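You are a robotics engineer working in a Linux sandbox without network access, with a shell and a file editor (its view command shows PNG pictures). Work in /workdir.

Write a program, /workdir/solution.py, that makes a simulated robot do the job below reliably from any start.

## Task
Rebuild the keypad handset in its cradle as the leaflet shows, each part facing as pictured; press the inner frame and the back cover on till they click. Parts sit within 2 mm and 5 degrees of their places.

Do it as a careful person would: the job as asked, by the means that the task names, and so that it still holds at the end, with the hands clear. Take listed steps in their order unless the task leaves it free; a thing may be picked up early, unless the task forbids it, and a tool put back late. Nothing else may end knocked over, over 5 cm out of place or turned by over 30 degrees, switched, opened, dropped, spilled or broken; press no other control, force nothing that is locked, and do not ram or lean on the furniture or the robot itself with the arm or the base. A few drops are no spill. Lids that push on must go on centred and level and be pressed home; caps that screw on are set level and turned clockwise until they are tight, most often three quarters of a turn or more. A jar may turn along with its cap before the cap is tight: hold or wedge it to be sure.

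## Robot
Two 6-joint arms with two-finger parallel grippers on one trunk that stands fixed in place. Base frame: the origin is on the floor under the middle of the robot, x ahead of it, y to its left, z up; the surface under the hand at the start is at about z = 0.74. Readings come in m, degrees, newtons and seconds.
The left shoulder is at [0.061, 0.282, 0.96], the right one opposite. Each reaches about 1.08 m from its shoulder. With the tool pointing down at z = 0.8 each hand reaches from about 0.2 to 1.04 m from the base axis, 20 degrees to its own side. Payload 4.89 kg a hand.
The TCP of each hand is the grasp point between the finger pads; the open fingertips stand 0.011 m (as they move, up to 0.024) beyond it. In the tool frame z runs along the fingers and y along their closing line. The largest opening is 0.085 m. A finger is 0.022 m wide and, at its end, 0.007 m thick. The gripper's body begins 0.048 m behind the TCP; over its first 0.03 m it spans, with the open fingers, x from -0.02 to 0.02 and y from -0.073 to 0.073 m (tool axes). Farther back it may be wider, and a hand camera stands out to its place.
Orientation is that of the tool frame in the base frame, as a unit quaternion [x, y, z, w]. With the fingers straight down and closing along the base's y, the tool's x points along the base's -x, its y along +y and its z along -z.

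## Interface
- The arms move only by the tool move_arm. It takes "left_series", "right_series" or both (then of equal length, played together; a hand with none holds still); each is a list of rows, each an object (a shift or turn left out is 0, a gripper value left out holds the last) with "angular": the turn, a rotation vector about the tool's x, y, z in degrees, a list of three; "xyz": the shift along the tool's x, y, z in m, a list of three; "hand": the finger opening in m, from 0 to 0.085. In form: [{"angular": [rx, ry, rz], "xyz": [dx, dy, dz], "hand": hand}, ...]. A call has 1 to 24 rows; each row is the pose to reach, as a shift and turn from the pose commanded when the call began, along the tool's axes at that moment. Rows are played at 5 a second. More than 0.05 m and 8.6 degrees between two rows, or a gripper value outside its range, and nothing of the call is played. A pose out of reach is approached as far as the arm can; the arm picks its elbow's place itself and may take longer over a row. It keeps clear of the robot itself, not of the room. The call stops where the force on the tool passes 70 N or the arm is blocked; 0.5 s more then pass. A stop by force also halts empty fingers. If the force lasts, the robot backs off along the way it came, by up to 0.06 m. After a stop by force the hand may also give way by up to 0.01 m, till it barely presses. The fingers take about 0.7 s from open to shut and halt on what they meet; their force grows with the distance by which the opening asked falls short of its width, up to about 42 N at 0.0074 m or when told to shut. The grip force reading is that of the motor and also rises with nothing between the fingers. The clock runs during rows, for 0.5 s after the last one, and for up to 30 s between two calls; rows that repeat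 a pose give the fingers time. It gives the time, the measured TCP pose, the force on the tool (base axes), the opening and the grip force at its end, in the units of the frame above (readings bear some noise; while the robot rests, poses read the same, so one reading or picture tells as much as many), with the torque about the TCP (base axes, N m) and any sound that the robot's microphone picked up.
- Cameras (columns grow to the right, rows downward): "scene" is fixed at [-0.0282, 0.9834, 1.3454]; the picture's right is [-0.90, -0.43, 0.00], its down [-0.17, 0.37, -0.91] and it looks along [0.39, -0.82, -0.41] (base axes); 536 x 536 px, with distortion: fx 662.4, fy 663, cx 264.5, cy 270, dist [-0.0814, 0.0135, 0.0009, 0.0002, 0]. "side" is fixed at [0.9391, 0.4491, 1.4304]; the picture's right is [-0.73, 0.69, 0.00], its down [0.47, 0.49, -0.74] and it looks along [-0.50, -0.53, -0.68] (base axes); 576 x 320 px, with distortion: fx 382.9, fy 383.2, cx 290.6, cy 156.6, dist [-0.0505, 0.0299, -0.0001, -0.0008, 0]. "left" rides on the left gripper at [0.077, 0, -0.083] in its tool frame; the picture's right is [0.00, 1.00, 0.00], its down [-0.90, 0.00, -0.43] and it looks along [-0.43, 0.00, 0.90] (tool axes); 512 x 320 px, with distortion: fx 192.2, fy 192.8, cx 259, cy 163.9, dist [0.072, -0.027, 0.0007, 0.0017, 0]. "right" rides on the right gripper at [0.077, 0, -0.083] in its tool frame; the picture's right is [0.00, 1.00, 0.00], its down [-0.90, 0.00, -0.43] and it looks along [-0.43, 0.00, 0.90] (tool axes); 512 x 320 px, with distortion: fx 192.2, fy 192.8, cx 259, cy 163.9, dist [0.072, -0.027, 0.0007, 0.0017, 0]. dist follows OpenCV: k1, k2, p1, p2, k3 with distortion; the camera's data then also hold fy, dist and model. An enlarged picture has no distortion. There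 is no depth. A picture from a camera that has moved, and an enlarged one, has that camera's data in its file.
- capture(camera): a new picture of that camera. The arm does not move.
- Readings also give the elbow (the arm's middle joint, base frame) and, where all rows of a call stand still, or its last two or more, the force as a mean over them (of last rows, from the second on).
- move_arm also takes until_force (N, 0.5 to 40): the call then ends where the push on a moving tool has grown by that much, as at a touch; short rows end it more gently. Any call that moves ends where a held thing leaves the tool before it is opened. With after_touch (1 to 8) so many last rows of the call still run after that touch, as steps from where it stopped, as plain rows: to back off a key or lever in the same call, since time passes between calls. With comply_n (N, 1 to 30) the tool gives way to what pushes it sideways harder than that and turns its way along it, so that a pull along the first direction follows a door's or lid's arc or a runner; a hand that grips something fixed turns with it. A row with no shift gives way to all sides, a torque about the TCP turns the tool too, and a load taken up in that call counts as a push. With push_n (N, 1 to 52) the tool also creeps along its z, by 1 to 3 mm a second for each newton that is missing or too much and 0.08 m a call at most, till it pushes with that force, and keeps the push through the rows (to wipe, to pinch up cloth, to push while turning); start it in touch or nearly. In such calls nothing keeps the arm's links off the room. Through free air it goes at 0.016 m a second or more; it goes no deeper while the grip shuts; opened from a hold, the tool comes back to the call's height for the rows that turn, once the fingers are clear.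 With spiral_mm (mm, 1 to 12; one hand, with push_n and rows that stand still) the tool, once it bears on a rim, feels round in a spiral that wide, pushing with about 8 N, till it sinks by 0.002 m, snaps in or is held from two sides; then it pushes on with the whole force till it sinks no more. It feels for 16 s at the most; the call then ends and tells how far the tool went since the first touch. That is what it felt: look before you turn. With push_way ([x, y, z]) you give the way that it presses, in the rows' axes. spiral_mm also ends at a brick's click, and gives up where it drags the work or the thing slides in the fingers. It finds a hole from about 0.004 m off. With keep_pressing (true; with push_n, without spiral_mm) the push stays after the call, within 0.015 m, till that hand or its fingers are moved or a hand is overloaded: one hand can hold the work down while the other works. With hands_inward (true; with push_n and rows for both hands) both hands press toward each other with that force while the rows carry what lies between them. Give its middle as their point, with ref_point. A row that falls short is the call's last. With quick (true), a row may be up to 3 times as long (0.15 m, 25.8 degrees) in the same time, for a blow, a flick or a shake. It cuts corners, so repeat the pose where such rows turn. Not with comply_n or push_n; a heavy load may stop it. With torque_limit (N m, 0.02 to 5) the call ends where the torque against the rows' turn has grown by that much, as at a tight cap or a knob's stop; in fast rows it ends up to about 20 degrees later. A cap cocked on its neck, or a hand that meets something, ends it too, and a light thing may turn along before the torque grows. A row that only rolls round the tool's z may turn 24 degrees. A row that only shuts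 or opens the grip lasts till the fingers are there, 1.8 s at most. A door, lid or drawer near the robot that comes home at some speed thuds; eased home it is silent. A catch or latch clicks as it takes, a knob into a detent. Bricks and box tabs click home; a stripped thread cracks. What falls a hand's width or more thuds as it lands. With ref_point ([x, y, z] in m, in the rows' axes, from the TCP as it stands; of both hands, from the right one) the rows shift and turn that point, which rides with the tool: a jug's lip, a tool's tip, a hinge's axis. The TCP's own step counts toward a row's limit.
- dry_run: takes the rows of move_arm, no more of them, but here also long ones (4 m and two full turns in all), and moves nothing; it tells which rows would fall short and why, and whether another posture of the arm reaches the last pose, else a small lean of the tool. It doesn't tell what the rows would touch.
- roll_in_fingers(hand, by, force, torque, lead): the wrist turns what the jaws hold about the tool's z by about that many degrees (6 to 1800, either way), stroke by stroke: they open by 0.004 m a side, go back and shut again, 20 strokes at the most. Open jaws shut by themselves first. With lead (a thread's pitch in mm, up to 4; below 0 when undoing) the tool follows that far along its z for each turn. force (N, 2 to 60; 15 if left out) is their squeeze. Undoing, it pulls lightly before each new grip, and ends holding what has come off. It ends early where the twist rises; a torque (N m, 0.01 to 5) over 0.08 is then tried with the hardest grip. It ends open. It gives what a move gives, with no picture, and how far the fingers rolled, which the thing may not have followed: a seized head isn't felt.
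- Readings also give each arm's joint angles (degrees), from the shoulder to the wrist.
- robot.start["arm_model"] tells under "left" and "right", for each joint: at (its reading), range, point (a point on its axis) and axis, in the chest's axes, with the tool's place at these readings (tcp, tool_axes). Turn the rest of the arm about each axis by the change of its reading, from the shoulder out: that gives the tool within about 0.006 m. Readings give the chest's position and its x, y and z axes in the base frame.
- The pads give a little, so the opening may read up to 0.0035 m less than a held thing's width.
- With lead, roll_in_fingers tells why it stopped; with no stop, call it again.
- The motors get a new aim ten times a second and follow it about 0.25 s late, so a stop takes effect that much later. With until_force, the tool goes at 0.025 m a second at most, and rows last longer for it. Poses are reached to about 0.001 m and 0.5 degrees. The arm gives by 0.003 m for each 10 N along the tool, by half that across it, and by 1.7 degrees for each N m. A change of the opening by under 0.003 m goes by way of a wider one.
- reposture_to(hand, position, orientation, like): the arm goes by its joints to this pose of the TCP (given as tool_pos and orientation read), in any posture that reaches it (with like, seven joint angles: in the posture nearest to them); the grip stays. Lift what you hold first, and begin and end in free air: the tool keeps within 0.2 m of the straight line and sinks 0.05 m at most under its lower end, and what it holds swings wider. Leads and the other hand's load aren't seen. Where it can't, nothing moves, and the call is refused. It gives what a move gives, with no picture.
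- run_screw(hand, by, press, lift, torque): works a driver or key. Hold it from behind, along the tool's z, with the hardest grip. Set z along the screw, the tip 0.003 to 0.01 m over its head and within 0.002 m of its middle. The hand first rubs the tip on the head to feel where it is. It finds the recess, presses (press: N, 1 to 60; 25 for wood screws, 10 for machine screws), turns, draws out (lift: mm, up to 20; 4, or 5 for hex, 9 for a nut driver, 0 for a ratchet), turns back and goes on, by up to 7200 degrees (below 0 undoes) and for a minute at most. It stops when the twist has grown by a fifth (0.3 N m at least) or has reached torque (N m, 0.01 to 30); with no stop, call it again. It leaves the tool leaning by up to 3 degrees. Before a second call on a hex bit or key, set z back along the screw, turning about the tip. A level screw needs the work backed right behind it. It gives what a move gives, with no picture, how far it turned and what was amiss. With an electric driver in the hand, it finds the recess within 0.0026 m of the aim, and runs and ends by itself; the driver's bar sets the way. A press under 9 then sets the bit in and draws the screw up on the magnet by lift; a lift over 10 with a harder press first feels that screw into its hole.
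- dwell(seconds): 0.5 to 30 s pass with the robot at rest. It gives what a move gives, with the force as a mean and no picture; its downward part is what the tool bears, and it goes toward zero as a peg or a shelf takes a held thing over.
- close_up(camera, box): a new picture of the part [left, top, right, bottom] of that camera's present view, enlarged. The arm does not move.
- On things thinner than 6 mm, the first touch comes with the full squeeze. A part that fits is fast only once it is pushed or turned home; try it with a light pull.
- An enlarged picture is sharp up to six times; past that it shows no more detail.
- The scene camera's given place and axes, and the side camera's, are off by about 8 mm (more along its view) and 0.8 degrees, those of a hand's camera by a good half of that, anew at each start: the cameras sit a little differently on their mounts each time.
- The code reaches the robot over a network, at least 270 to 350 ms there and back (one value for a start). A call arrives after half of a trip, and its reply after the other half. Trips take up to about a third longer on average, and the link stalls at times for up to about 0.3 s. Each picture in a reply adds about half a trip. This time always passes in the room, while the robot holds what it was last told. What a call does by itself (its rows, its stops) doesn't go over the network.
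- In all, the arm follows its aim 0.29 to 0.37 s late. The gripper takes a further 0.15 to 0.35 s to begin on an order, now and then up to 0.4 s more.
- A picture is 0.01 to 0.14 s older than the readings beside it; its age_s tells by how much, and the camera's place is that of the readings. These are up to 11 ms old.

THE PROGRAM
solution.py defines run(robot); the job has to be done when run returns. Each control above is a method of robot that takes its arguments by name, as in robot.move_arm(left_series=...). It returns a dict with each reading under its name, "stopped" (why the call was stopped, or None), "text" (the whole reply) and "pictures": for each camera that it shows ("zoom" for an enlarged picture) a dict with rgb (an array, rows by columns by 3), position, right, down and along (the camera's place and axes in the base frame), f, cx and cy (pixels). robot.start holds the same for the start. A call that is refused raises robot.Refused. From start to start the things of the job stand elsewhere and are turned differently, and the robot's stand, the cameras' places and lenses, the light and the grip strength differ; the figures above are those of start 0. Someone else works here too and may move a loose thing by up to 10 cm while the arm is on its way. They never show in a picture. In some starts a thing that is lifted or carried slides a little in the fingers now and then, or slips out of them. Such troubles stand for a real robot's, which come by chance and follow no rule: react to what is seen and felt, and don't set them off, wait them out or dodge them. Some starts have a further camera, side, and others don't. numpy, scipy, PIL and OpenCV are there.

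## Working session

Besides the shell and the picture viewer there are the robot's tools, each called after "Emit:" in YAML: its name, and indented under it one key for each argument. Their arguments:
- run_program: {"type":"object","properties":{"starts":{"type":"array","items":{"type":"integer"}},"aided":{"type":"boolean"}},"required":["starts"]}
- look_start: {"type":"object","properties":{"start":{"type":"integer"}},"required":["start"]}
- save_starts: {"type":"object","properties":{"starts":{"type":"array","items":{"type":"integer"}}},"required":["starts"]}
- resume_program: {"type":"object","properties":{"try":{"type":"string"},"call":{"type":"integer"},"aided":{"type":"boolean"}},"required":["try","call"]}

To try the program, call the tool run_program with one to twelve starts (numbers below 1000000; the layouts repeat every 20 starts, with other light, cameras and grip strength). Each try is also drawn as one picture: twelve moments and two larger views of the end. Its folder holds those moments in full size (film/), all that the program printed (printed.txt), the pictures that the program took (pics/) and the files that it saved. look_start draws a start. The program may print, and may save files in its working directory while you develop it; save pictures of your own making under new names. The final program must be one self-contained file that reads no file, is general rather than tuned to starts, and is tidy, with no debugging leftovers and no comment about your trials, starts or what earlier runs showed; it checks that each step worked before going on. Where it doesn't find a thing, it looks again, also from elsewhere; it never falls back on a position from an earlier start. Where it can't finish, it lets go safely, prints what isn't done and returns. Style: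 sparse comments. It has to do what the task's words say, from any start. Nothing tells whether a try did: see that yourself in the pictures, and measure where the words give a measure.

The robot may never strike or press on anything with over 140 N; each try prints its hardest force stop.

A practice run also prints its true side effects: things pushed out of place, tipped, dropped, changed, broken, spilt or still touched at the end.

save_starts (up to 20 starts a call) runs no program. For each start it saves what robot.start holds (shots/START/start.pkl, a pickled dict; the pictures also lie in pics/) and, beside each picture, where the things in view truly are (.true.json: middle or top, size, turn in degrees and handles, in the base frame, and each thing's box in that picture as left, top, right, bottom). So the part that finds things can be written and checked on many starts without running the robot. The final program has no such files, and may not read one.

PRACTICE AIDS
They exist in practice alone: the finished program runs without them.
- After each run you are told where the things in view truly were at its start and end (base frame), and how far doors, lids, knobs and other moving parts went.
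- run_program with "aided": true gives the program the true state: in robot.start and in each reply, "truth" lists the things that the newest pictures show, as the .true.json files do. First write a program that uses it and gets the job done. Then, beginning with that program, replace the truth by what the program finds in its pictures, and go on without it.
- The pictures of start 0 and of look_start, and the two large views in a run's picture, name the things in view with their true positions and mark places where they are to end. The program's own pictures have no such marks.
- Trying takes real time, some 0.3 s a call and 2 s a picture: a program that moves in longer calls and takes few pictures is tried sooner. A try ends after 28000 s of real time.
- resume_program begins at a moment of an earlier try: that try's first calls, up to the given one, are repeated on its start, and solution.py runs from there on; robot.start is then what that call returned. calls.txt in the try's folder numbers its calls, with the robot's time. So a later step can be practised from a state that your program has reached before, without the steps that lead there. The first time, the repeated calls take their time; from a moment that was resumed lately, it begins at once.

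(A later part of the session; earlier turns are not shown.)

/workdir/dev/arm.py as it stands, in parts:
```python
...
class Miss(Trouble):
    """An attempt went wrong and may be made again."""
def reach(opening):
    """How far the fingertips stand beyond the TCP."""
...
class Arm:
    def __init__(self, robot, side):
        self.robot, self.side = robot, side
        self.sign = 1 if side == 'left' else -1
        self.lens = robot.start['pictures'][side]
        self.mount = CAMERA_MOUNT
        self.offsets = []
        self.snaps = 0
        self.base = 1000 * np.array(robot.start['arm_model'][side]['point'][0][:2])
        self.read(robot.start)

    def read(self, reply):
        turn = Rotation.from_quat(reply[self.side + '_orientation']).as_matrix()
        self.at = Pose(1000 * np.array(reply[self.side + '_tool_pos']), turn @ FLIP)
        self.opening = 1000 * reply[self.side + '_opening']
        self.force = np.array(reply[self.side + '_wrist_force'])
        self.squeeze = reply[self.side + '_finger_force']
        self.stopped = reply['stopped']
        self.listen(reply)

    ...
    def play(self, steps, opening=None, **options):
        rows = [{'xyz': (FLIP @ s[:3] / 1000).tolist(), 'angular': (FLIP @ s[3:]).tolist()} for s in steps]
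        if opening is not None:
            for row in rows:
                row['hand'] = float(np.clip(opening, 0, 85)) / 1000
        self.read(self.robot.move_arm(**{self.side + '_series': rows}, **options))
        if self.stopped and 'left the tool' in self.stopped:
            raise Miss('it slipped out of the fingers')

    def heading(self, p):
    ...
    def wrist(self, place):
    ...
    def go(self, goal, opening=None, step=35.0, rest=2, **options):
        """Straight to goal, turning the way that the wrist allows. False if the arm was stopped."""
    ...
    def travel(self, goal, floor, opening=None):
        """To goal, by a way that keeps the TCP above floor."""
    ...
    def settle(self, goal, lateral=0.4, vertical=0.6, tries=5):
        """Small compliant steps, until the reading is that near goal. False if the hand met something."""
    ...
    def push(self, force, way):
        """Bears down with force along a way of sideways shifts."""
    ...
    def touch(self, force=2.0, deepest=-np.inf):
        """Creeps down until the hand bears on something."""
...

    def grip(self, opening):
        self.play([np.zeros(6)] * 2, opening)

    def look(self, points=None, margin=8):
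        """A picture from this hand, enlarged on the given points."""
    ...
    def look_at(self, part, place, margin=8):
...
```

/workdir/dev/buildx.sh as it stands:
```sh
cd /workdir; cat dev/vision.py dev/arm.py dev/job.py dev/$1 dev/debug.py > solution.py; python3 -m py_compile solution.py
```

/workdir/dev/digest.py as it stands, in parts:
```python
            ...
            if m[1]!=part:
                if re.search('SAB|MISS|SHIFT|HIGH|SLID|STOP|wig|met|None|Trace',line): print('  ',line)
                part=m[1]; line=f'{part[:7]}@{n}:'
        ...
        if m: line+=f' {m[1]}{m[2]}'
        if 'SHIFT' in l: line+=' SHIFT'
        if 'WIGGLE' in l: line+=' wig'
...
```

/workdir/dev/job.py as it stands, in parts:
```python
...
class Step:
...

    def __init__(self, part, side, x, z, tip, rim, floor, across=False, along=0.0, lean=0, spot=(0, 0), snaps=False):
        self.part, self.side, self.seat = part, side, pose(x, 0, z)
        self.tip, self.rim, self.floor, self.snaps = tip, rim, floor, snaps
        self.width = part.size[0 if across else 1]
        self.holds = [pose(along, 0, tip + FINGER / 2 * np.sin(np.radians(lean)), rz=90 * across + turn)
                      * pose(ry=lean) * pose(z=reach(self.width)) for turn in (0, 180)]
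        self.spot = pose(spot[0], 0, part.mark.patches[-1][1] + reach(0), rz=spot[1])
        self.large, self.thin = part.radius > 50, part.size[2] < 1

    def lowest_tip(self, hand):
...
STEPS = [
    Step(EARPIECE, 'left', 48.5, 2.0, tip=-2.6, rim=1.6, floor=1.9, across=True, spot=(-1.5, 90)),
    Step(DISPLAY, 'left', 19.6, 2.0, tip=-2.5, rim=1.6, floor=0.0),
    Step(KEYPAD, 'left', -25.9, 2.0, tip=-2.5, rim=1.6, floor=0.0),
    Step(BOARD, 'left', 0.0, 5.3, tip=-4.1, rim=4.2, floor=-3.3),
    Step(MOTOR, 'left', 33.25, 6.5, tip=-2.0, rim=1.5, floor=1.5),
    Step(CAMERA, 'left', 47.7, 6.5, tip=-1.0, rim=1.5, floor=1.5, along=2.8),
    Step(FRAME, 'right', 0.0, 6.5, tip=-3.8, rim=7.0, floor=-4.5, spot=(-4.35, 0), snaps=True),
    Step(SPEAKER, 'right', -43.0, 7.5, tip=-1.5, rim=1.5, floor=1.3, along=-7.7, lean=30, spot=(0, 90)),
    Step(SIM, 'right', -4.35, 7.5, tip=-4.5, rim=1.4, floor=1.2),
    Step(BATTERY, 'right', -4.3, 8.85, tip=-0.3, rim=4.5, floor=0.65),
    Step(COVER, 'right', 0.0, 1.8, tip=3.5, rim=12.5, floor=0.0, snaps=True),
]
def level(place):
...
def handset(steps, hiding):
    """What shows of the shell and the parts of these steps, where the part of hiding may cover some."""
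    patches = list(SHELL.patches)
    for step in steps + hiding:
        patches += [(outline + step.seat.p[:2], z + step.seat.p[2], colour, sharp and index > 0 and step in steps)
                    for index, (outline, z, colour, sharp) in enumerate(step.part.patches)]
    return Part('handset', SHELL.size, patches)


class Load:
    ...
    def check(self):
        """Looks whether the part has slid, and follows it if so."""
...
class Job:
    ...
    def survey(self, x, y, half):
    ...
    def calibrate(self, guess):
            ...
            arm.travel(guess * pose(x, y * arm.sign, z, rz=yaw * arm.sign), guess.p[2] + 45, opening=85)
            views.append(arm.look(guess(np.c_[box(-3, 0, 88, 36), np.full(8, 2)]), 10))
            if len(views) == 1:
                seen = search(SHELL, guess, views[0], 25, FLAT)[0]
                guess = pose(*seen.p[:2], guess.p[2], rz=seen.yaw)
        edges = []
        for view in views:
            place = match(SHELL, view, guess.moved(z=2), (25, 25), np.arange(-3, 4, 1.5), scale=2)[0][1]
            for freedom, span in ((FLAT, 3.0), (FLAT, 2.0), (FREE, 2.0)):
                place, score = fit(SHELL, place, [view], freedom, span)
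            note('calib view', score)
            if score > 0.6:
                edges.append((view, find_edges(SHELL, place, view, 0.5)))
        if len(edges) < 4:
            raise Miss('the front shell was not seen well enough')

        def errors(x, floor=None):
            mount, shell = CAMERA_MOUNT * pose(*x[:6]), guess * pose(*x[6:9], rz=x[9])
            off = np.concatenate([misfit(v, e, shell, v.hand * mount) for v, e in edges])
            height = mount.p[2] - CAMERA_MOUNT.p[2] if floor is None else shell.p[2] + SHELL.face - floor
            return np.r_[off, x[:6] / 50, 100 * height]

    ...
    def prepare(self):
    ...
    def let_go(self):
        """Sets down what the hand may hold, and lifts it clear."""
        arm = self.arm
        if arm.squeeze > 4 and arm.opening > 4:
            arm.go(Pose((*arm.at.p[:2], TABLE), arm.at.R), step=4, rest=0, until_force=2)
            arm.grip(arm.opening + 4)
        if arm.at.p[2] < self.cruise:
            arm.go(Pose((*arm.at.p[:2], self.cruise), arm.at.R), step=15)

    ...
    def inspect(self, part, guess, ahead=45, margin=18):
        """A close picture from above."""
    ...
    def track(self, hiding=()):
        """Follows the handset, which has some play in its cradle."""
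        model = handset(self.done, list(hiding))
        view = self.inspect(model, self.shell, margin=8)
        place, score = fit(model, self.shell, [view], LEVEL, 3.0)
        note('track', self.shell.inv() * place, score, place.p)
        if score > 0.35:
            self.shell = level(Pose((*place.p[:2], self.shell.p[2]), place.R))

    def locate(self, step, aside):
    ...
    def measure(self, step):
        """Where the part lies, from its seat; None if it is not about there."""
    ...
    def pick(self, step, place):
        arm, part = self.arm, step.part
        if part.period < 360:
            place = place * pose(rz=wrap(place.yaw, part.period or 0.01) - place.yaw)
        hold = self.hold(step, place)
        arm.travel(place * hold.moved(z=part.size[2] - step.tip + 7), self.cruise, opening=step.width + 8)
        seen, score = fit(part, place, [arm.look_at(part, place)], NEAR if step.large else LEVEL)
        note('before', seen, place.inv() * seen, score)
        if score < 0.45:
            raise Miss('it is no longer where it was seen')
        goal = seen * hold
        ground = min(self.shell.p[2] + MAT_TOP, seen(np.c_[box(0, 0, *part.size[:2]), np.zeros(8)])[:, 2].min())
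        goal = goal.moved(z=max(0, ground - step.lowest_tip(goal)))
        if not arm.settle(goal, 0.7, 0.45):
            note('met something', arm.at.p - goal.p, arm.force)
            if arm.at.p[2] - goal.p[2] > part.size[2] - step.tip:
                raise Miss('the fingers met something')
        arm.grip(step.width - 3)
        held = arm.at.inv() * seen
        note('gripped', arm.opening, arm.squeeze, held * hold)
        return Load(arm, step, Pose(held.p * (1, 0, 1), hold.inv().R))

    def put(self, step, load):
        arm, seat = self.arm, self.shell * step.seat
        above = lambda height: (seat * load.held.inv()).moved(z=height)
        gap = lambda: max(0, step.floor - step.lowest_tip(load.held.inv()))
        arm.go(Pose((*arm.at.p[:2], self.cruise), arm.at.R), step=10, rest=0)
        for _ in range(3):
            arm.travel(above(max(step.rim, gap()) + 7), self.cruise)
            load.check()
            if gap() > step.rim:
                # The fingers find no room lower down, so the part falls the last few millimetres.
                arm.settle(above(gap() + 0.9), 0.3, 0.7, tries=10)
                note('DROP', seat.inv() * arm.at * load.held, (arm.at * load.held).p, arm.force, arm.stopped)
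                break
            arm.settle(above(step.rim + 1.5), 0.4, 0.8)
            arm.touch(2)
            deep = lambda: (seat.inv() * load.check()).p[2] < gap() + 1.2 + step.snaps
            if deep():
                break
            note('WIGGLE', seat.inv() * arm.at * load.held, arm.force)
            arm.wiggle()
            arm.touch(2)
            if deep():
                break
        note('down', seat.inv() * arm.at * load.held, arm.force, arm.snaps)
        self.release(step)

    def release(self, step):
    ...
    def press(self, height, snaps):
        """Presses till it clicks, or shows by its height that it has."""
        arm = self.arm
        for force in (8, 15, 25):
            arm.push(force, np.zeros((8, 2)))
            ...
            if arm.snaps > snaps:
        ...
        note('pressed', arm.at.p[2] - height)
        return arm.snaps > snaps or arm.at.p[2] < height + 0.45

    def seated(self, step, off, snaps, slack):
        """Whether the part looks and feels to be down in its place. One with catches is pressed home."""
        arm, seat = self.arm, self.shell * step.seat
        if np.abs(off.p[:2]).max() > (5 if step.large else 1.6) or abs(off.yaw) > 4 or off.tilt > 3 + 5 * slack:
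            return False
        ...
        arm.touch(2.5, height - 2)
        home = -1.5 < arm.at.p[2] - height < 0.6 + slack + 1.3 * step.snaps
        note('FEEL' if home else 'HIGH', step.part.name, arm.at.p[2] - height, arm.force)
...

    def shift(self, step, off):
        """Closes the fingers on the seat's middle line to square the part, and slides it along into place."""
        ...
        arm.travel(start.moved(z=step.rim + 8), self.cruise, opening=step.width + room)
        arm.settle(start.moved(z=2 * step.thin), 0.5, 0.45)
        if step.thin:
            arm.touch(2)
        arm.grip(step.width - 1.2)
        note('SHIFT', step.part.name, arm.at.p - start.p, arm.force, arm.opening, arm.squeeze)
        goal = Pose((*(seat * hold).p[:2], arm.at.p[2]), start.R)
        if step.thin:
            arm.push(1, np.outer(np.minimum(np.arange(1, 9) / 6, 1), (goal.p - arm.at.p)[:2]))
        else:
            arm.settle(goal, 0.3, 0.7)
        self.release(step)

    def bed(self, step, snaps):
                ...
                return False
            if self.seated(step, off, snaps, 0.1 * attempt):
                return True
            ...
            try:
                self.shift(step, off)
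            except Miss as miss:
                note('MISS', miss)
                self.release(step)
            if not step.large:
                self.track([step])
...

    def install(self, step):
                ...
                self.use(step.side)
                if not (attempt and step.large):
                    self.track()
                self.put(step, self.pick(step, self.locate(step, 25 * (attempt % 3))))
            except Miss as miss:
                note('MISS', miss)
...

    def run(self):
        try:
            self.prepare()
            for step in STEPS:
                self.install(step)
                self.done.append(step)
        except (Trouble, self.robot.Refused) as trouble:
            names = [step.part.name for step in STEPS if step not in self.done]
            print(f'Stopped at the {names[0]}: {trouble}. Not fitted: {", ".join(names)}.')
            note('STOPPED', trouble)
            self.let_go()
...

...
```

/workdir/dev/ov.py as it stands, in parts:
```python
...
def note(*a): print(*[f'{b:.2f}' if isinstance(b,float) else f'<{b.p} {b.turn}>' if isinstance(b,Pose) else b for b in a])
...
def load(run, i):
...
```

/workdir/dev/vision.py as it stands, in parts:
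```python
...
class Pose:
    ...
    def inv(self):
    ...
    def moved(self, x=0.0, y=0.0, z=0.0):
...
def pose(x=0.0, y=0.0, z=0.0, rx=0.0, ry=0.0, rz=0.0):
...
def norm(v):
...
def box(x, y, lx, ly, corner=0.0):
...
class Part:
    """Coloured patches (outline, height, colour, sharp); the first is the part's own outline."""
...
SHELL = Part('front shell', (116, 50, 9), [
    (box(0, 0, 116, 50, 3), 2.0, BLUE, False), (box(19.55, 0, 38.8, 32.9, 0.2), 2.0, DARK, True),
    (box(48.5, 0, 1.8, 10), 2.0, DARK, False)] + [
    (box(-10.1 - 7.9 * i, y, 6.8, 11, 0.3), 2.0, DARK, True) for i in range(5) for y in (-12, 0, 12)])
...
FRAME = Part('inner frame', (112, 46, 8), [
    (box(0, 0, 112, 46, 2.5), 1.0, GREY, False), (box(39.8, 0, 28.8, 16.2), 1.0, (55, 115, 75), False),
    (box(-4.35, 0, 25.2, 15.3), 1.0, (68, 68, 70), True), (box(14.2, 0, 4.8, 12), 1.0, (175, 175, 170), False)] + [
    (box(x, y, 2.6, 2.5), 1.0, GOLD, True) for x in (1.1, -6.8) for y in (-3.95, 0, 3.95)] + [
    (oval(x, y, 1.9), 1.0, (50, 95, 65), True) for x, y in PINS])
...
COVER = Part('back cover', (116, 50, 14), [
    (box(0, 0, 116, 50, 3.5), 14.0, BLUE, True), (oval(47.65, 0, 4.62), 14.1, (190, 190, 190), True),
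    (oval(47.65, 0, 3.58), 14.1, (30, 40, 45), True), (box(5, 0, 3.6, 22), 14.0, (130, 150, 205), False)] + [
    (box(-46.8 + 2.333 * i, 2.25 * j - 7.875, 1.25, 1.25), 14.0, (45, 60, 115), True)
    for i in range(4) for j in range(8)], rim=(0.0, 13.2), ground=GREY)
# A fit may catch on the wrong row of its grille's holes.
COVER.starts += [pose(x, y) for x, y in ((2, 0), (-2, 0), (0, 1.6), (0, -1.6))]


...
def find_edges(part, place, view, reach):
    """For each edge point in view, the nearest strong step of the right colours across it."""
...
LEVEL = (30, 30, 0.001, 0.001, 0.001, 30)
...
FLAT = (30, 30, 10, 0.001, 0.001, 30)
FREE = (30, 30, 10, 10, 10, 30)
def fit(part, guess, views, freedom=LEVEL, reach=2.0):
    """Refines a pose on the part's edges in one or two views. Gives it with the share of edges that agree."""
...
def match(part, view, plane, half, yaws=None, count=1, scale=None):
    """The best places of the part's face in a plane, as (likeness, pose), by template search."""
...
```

View /tmp/m.png

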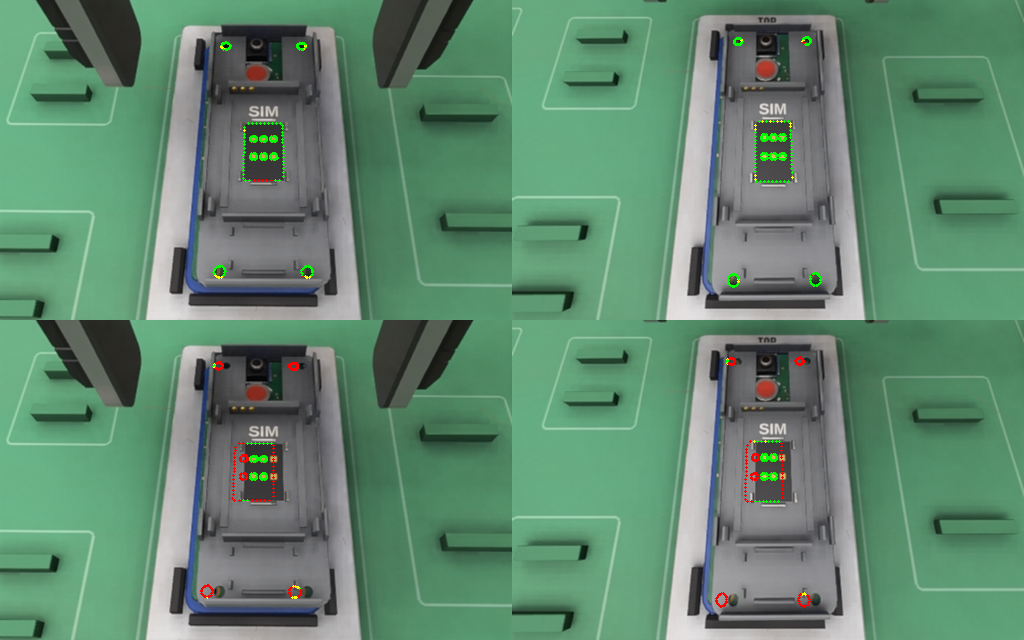

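```bash
cd /workdir; cp dev/job.py dev/job_v4.py; cp dev/vision.py dev/vision_v4.py; cp dev/arm.py dev/arm_v4.py
python3 - <<'EOF'
import re
def sub(path, pairs):
    s = open(path).read()
    for a, b in pairs:
        assert s.count(a) == 1, (s.count(a), a)
        s = s.replace(a, b)
    open(path, 'w').write(s)

sub('dev/vision.py', [
("""# A fit may catch on the wrong row of its grille's holes.
COVER.starts += [pose(x, y) for x, y in ((2, 0), (-2, 0), (0, 1.6), (0, -1.6))]
""", """# A fit may catch on the wrong row of keys, contacts or holes, so it starts from several places.
SHELL.starts += [pose(x) for x in (-7.9, -4, 4, 7.9)]
FRAME.starts += [pose(x, y) for x in (-3.5, 0, 3.5) for y in (-3.9, 0, 3.9) if x or y]
COVER.starts += [pose(x, y) for x, y in ((2, 0), (-2, 0), (0, 1.6), (0, -1.6))]
"""),
])

sub('dev/arm.py', [
("        self.snaps = 0\n", "        self.snaps = 0\n        self.loaded = False\n"),
("        self.squeeze = reply[self.side + '_finger_force']\n", "        self.squeeze = reply[self.side + '_finger_force']\n"),
("""        if self.stopped and 'left the tool' in self.stopped:
""", """        if self.stopped and 'left the tool' in self.stopped:
            self.loaded = False
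"""),
("""    def grip(self, opening):
        self.play([np.zeros(6)] * 2, opening)
""", """    def grip(self, opening):
        self.loaded = opening < self.opening
        self.play([np.zeros(6)] * 2, opening)
"""),
])

sub('dev/job.py', [
("spot=(0, 0), snaps=False):", "spot=(0, 0.0, 0),\n                 snaps=False):"),
("self.spot = pose(spot[0], 0, part.mark.patches[-1][1] + reach(0), rz=spot[1])",
 "self.spot = pose(spot[0], 0, spot[1] + reach(0), rz=spot[2])"),
("across=True, spot=(-1.5, 90))", "spot=(-1.5, 2.8, 90), across=True)"),
("19.6, 2.0, tip=-2.5, rim=1.6, floor=0.0)", "19.6, 2.0, tip=-2.5, rim=1.6, floor=0.0, spot=(0, 2.9, 0))"),
("-25.9, 2.0, tip=-2.5, rim=1.6, floor=0.0)", "-25.9, 2.0, tip=-2.5, rim=1.6, floor=0.0, spot=(0, 2.9, 0))"),
("floor=-3.3)", "floor=-3.3, spot=(0, 1.0, 0))"),
("tip=-2.0, rim=1.5, floor=1.5)", "tip=-2.0, rim=1.5, floor=1.5, spot=(0, 3.0, 0))"),
("floor=1.5, along=2.8)", "floor=1.5, spot=(0, 6.2, 0), along=2.8)"),
("spot=(-4.35, 0), snaps=True)", "spot=(-4.35, 1.25, 0), snaps=True)"),
("along=-7.7, lean=30, spot=(0, 90))", "spot=(0, 3.95, 90), along=-7.7, lean=30)"),
("rim=1.4, floor=1.2)", "rim=1.4, floor=1.2, spot=(0, 1.05, 0))"),
("floor=0.65)", "floor=0.65, spot=(0, 5.25, 0))"),
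("floor=0.0, snaps=True)", "floor=0.0, spot=(0, 14.2, 0), snaps=True)"),
("floor, across=False, along=0.0, lean=0, spot=(0, 0.0, 0),\n                 snaps=False):", "floor, spot, across=False, along=0.0, lean=0, snaps=False):"),
("""    return Part('handset', SHELL.size, patches)
""", """    model = Part('handset', SHELL.size, patches)
    model.starts = [pose(x, y) for x in (0, -4, 4) for y in (0, -3, 3)]
    return model
"""),
("""            for freedom, span in ((FLAT, 3.0), (FLAT, 2.0), (FREE, 2.0)):
                place, score = fit(SHELL, place, [view], freedom, span)
            note('calib view', score)
            if score > 0.6:
                edges.append((view, find_edges(SHELL, place, view, 0.5)))
""", """            for freedom, span in ((FLAT, 3.0), (FREE, 2.0)):
                place, score = fit(SHELL, place, [view], freedom, span)
            note('calib view', score)
            if score > 0.85:
                edges.append((view, find_edges(SHELL, place, view, 0.5)))
"""),
("        if arm.squeeze > 4 and arm.opening > 4:\n", "        if arm.loaded:\n"),
("""        model = handset(self.done, list(hiding))
        view = self.inspect(model, self.shell, margin=8)
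        place, score = fit(model, self.shell, [view], LEVEL, 3.0)
        note('track', self.shell.inv() * place, score, place.p)
        if score > 0.35:
            self.shell = level(Pose((*place.p[:2], self.shell.p[2]), place.R))
""", """        arm, model = self.arm, handset(self.done, list(hiding))
        if arm.loaded:
            turn = level(arm.at).R
            arm.travel(Pose(self.shell.p + 55 * turn[:, 0] + (0, 90 * arm.sign, 80), turn), self.cruise)
            view = arm.look_at(model, self.shell)
        else:
            view = self.inspect(model, self.shell, margin=8)
        place, score = fit(model, self.shell, [view], LEVEL, 3.0)
        note('track' + ' aside' * arm.loaded, self.shell.inv() * place, score, place.p)
        if score > 0.35:
            self.shell = level(Pose((*place.p[:2], self.shell.p[2]), place.R))
        return score > 0.35

    def find_handset(self):
        \"\"\"Follows the handset, and looks all round for it if it is gone from its place.\"\"\"
        if self.track():
            return
        model, last = handset(self.done, []), self.shell
        view = self.survey(*last.p[:2], (170, 150))
        for _, self.shell in match(model, view, last * pose(z=model.face), (110, 110), np.arange(-30, 31, 3), count=3):
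            if self.track():
                self.middle = self.shell.p[:2]
                return
        self.shell = last
        raise Miss('the handset was not found')
"""),
("""            if arm.at.p[2] - goal.p[2] > part.size[2] - step.tip:
                raise Miss('the fingers met something')
        arm.grip(step.width - 3)
""", """        depth = part.size[2] - step.lowest_tip(seen.inv() * arm.at)
        if arm.stopped and depth < 1.5:
            raise Miss('the fingers met something')
        # A firm pinch on a narrow edge would squeeze the part out.
        arm.grip(step.width - np.clip(depth + 0.3, 1.2, 3))
"""),
("""        if not arm.settle(goal, 0.7, 0.45):
            note('met something', arm.at.p - goal.p, arm.force)
""", """        if not arm.settle(goal, 0.7, 0.45):
            note('met something', arm.at.p - goal.p, arm.force)
"""),
("""    def put(self, step, load):
        arm, seat = self.arm, self.shell * step.seat
        above = lambda height: (seat * load.held.inv()).moved(z=height)
        gap = lambda: max(0, step.floor - step.lowest_tip(load.held.inv()))
        arm.go(Pose((*arm.at.p[:2], self.cruise), arm.at.R), step=10, rest=0)
        for _ in range(3):
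            arm.travel(""", """    def put(self, step, load, retry):
        arm = self.arm
        above = lambda height: (seat * load.held.inv()).moved(z=height)
        gap = lambda: max(0, step.floor - step.lowest_tip(load.held.inv()))
        deep = lambda: (seat.inv() * load.check()).p[2] < gap() + 1.2 + step.snaps
        arm.go(Pose((*arm.at.p[:2], self.cruise), arm.at.R), step=10, rest=0)
        for attempt in range(3):
            if step.large and (attempt or retry):
                self.track()
            seat = self.shell * step.seat
            arm.travel("""),
("""            deep = lambda: (seat.inv() * load.check()).p[2] < gap() + 1.2 + step.snaps
            if deep():
                break
            note('WIGGLE'""", """            if deep() or attempt == 2:
                break
            note('WIGGLE'"""),
("home = -1.5 < arm.at.p[2] - height < 0.6 + slack + 1.3 * step.snaps", "home = -1.5 < arm.at.p[2] - height < 0.45 + slack + 1.3 * step.snaps"),
("arm.at.p[2] < height + 0.45", "arm.at.p[2] < height + 0.35"),
("off.tilt > 3 + 5 * slack:", "off.tilt > 3 + 8 * slack:"),
("""        arm.settle(start.moved(z=2 * step.thin), 0.5, 0.45)
        if step.thin:
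            arm.touch(2)
        arm.grip""", """        arm.settle(start, 0.5, 0.45)
        arm.grip"""),
("""        goal = Pose((*(seat * hold).p[:2], arm.at.p[2]), start.R)
        if step.thin:
            arm.push(1, np.outer(np.minimum(np.arange(1, 9) / 6, 1), (goal.p - arm.at.p)[:2]))
        else:
            arm.settle(goal, 0.3, 0.7)
        self.release(step)
""", """        arm.settle(Pose((*(seat * hold).p[:2], arm.at.p[2]), start.R), 0.3, 0.7)
        self.release(step)

    def nudge(self, step, off):
        \"\"\"Slowly pushes in the edge that sticks out most, with a fingertip that rides on the rails beside the seat.\"\"\"
        arm, size = self.arm, step.part.size
        corners = off(np.c_[box(0, 0, *size[:2]), np.zeros(8)])

        def excess(side):
            out = side.R[:, 1]
            return (corners @ out).max() - abs(size @ out) / 2 * (1 - (off.R @ out)[2])

        side = max((pose(rz=turn) for turn in (0, 90, 180, 270)), key=excess)
        out, edges = side.R[:, 1], corners @ side.R[:, 1]
        opening, middle = np.ptp(edges) + 2.6, (edges.max() + edges.min()) / 2
        start = self.shell * step.seat * side * pose(3.7, middle, step.rim + reach(opening))
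        end = start * pose(y=abs(size @ out) / 2 - 0.3 - opening / 2 - middle)
        start = min((start, start * pose(rz=180)), key=lambda hand: abs(arm.wrist(hand)))
        arm.travel(start.moved(z=10), self.cruise, opening=opening)
        arm.settle(start.moved(z=2.5), 0.5, 0.6)
        arm.touch(1.5, start.p[2] - 1)
        note('NUDGE', out, arm.at.p - start.p, arm.force, arm.opening, end.p - start.p)
        arm.push(1.5, np.outer(np.minimum(np.arange(1, 19) / 16, 1), (end.p - arm.at.p)[:2]))
        note('nudged', arm.at.p - end.p, arm.force)
        arm.settle(arm.at.moved(z=12), tries=1)
"""),
("""            if self.seated(step, off, snaps, 0.1 * attempt):""", """            if self.seated(step, off, snaps, 0.06 * attempt):"""),
("""                self.shift(step, off)
            except Miss as miss:
                note('MISS', miss)
                self.release(step)
""", """                (self.nudge if step.thin else self.shift)(step, off)
            except Miss as miss:
                note('MISS', miss)
                self.release(step)
"""),
("""                if not (attempt and step.large):
                    self.track()
                self.put(step, self.pick(step, self.locate(step, 25 * (attempt % 3))))
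""", """                off = self.measure(step) if attempt else None
                if off is None:
                    self.find_handset()
                place = self.locate(step, 25 * (attempt % 3)) if off is None else self.shell * step.seat * off
                self.put(step, self.pick(step, place), attempt > 0)
"""),
("""    def run(self):
        try:
            self.prepare()
            for step in STEPS:
                self.install(step)
                self.done.append(step)
""", """    def centre(self, home):
        \"\"\"Slides the closed handset back to where it stood, if it has crept in its cradle.\"\"\"
        self.shell = home
        for _ in range(2):
            off = self.measure(STEPS[-1])
            if off is None or not 1.3 < norm(off.p[:2]) < 6:
                break
            self.shift(STEPS[-1], off)

    def run(self):
        try:
            self.prepare()
            home = self.shell
            for step in STEPS:
                self.install(step)
                self.done.append(step)
            self.centre(home)
"""),
("""            names = [step.part.name for step in STEPS if step not in self.done]
            print(f'Stopped at the {names[0]}: {trouble}. Not fitted: {", ".join(names)}.')
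""", """            missing = ', '.join(step.part.name for step in STEPS if step not in self.done)
            print(f'Stopped: {trouble}. Not fitted: {missing or "nothing"}.')
"""),
])
EOF
cat > dev/e7.py <<'EOF'

_put = Job.put
_tried = set()
_ONLY = None
def _put2(self, step, load, retry):
    rng = np.random.default_rng(int(abs(self.robot.start['left_tool_pos'][0]) * 1e4) + len(step.part.name) * 77 + int(step.width))
    seat = step.seat
    if step not in _tried and (rng.random() < 0.6 or _ONLY):
        a, r = rng.uniform(0, 6.28), rng.uniform(1.5, 3.5)
        off = pose(r * np.cos(a), r * np.sin(a), 0 if step.large else 1, rz=rng.uniform(-1, 1) * (2 if step.large else 6))
        if step.large and rng.random() < 0.4:
            self.shell = self.shell * off
            note('SHELLSAB')
        else:
            step.seat = seat * off
        note('SABOTAGE', step.part.name, off)
    _tried.add(step)
    try:
        _put(self, step, load, retry)
    finally:
        step.seat = seat
Job.put = _put2
EOF
(cat dev/e7.py; echo "_ONLY = True
STEPS[:] = [s for s in STEPS if s.part in (BOARD, FRAME, SIM, COVER)]") > dev/e9.py
sed -i "s/if 'SHIFT' in l: line+=' SHIFT'/if 'SHIFT' in l: line+=' SHIFT'\n        if 'SHELLSAB' in l: line+=' SHELL'\n        m=re.search(r'NUDGE \\\\[(.*?)\\\\]',l)\n        if m: line+=' NUDGE('+','.join(f'{float(v):.0f}' for v in m[1].split()[:2])+')'\n        m=re.search(r'track aside <\\\\[(.*?)\\\\].*> ([\\\\d.]+)',l)\n        if m: line+=' aside('+','.join(f'{float(v):.1f}' for v in m[1].split()[:2])+f' s{m[2]})'/" dev/digest.py
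sed -i "s/re.search('SAB|MISS|SHIFT|HIGH/re.search('SAB|NUDGE|MISS|SHIFT|HIGH/" dev/digest.py
python3 dev/digest.py 027 | head -5 | cut -c1-200; sh dev/buildx.sh e9.py; cat dev/t7.py | head -30
```

```text
== 027_start20
   earpiec@46: SAB(-1.5,-2.3,t0,y-4) RES(0.2,-0.2,t1,y-0) FEEL0.25
   keypad@124: SAB(-0.7,-3.3,t0,y-6) RES(0.7,-1.4,t2,y-5) SHIFT RES(-0.3,-0.4,t1,y0) FEEL0.15
   main bo@179: SAB(-0.6,1.9,t0,y0) wig RES(-0.2,1.6,t1,y0) FEEL-0.25
   camera@264: SAB(-0.7,2.9,t0,y5) RES(-0.6,1.3,t2,y-0) HIGH0.85 SHIFT RES(0.3,0.1,t0,y0) FEEL-0.45
exec(open('/workdir/dev/ov.py').read())
import re,glob,time
NAMES={'earpiece':'earpiece','display':'display','keypad':'white keypad','main board':'main board','vibration motor':'motor','camera':'camera','inner frame':'inner frame','loudspeaker':'loudspeaker','SIM card':'sim card','battery':'battery','back cover':'back cover'}
res={}
for run in sorted(glob.glob('/workdir/runs/020_start*')):
    T={}
    for l in open(run+'/trace.txt'):
        m=re.match(r'\s+TRUE (.*?) \[(.*?)\]',l)
        if m: T.setdefault(m[1],np.array([float(v) for v in m[2].split()]))
    seen=set()
    for l in open(run+'/log.txt'):
        m=re.match(r'\[\d+ v(\d+) \d+s\] ---- (.*?) \(\(',l)
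        if not m or m[2] in seen: continue
        seen.add(m[2])
        part=[s.part for s in STEPS if s.part.name==m[2]][0]
        p=[v for k,v in T.items() if NAMES[m[2]] in k][0]
        v=load(run,int(m[1]))
        out=[]
        for GLARES in ((0.0,),(0.0,0.45)):
            f=match(part,v,pose(v.hand.p[0]-10,v.hand.p[1],(748 if part is COVER else 755)+part.face),(120,170),count=3)
            good=[a for a,b in f if norm(b.p[:2]-p[:2])<8]; bad=[a for a,b in f if norm(b.p[:2]-p[:2])>=8]
            out.append((max(good,default=0),max(bad,default=0)))
        res.setdefault(m[2],[]).append(out)
for k,r in res.items():
    r=np.array(r); print(k); print('  true',r[:,0,0],'\n     ->',r[:,1,0],'\n  false max',r[:,0,1].max().round(2),'->',r[:,1,1].max().round(2), 'beaten', (r[:,1,1]>r[:,1,0]).sum())Exception ignored on flushing sys.stdout:
BrokenPipeError: [Errno 32] Broken pipe
```

```bash
cd /workdir; cat > dev/sub.py <<'EOF'
def sub(path, pairs):
    s = open(path).read()
    for a, b in pairs:
        assert s.count(a) == 1, (s.count(a), a)
        s = s.replace(a, b)
    open(path, 'w').write(s)
EOF
python3 - <<'EOF'
exec(open('dev/sub.py').read())
sub('dev/arm.py', [
("""        self.loaded = opening < self.opening
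        self.play([np.zeros(6)] * 2, opening)
""", """        self.play([np.zeros(6)] * 2, opening)

    def release(self):
        self.loaded = False
        self.grip(self.opening + 4.5)
        self.settle(self.at.moved(z=12), tries=1)
"""),
("        self.squeeze = reply[self.side + '_finger_force']\n", "        self.squeeze = reply[self.side + '_finger_force']  # DEBUG\n"),
])
s=open('dev/job.py').read()
s=s.replace("""        self.release(step)

    def release(self, step):
        self.arm.grip(step.width + 4.5)
        self.arm.settle(self.arm.at.moved(z=12), tries=1)
""","        arm.release()\n").replace("""                note('MISS', miss)
                self.release(step)""","""                note('MISS', miss)
                self.arm.release()""").replace("self.release(step)","arm.release()")
open('dev/job.py','w').write(s)
sub('dev/job.py', [
("            arm.grip(arm.opening + 4)\n", "            arm.release()\n"),
("        held = arm.at.inv() * seen\n", "        arm.loaded = True\n        held = arm.at.inv() * seen\n"),
("                if off is None:\n                    self.find_handset()", "                if off is None and not (attempt and step.large):\n                    self.find_handset()"),
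])
EOF
grep -n "release" dev/job.py; sh dev/buildx.sh e9.py
```

```text
234:            arm.release()
364:        arm.release()
408:        arm.release()
447:                self.arm.release()
```

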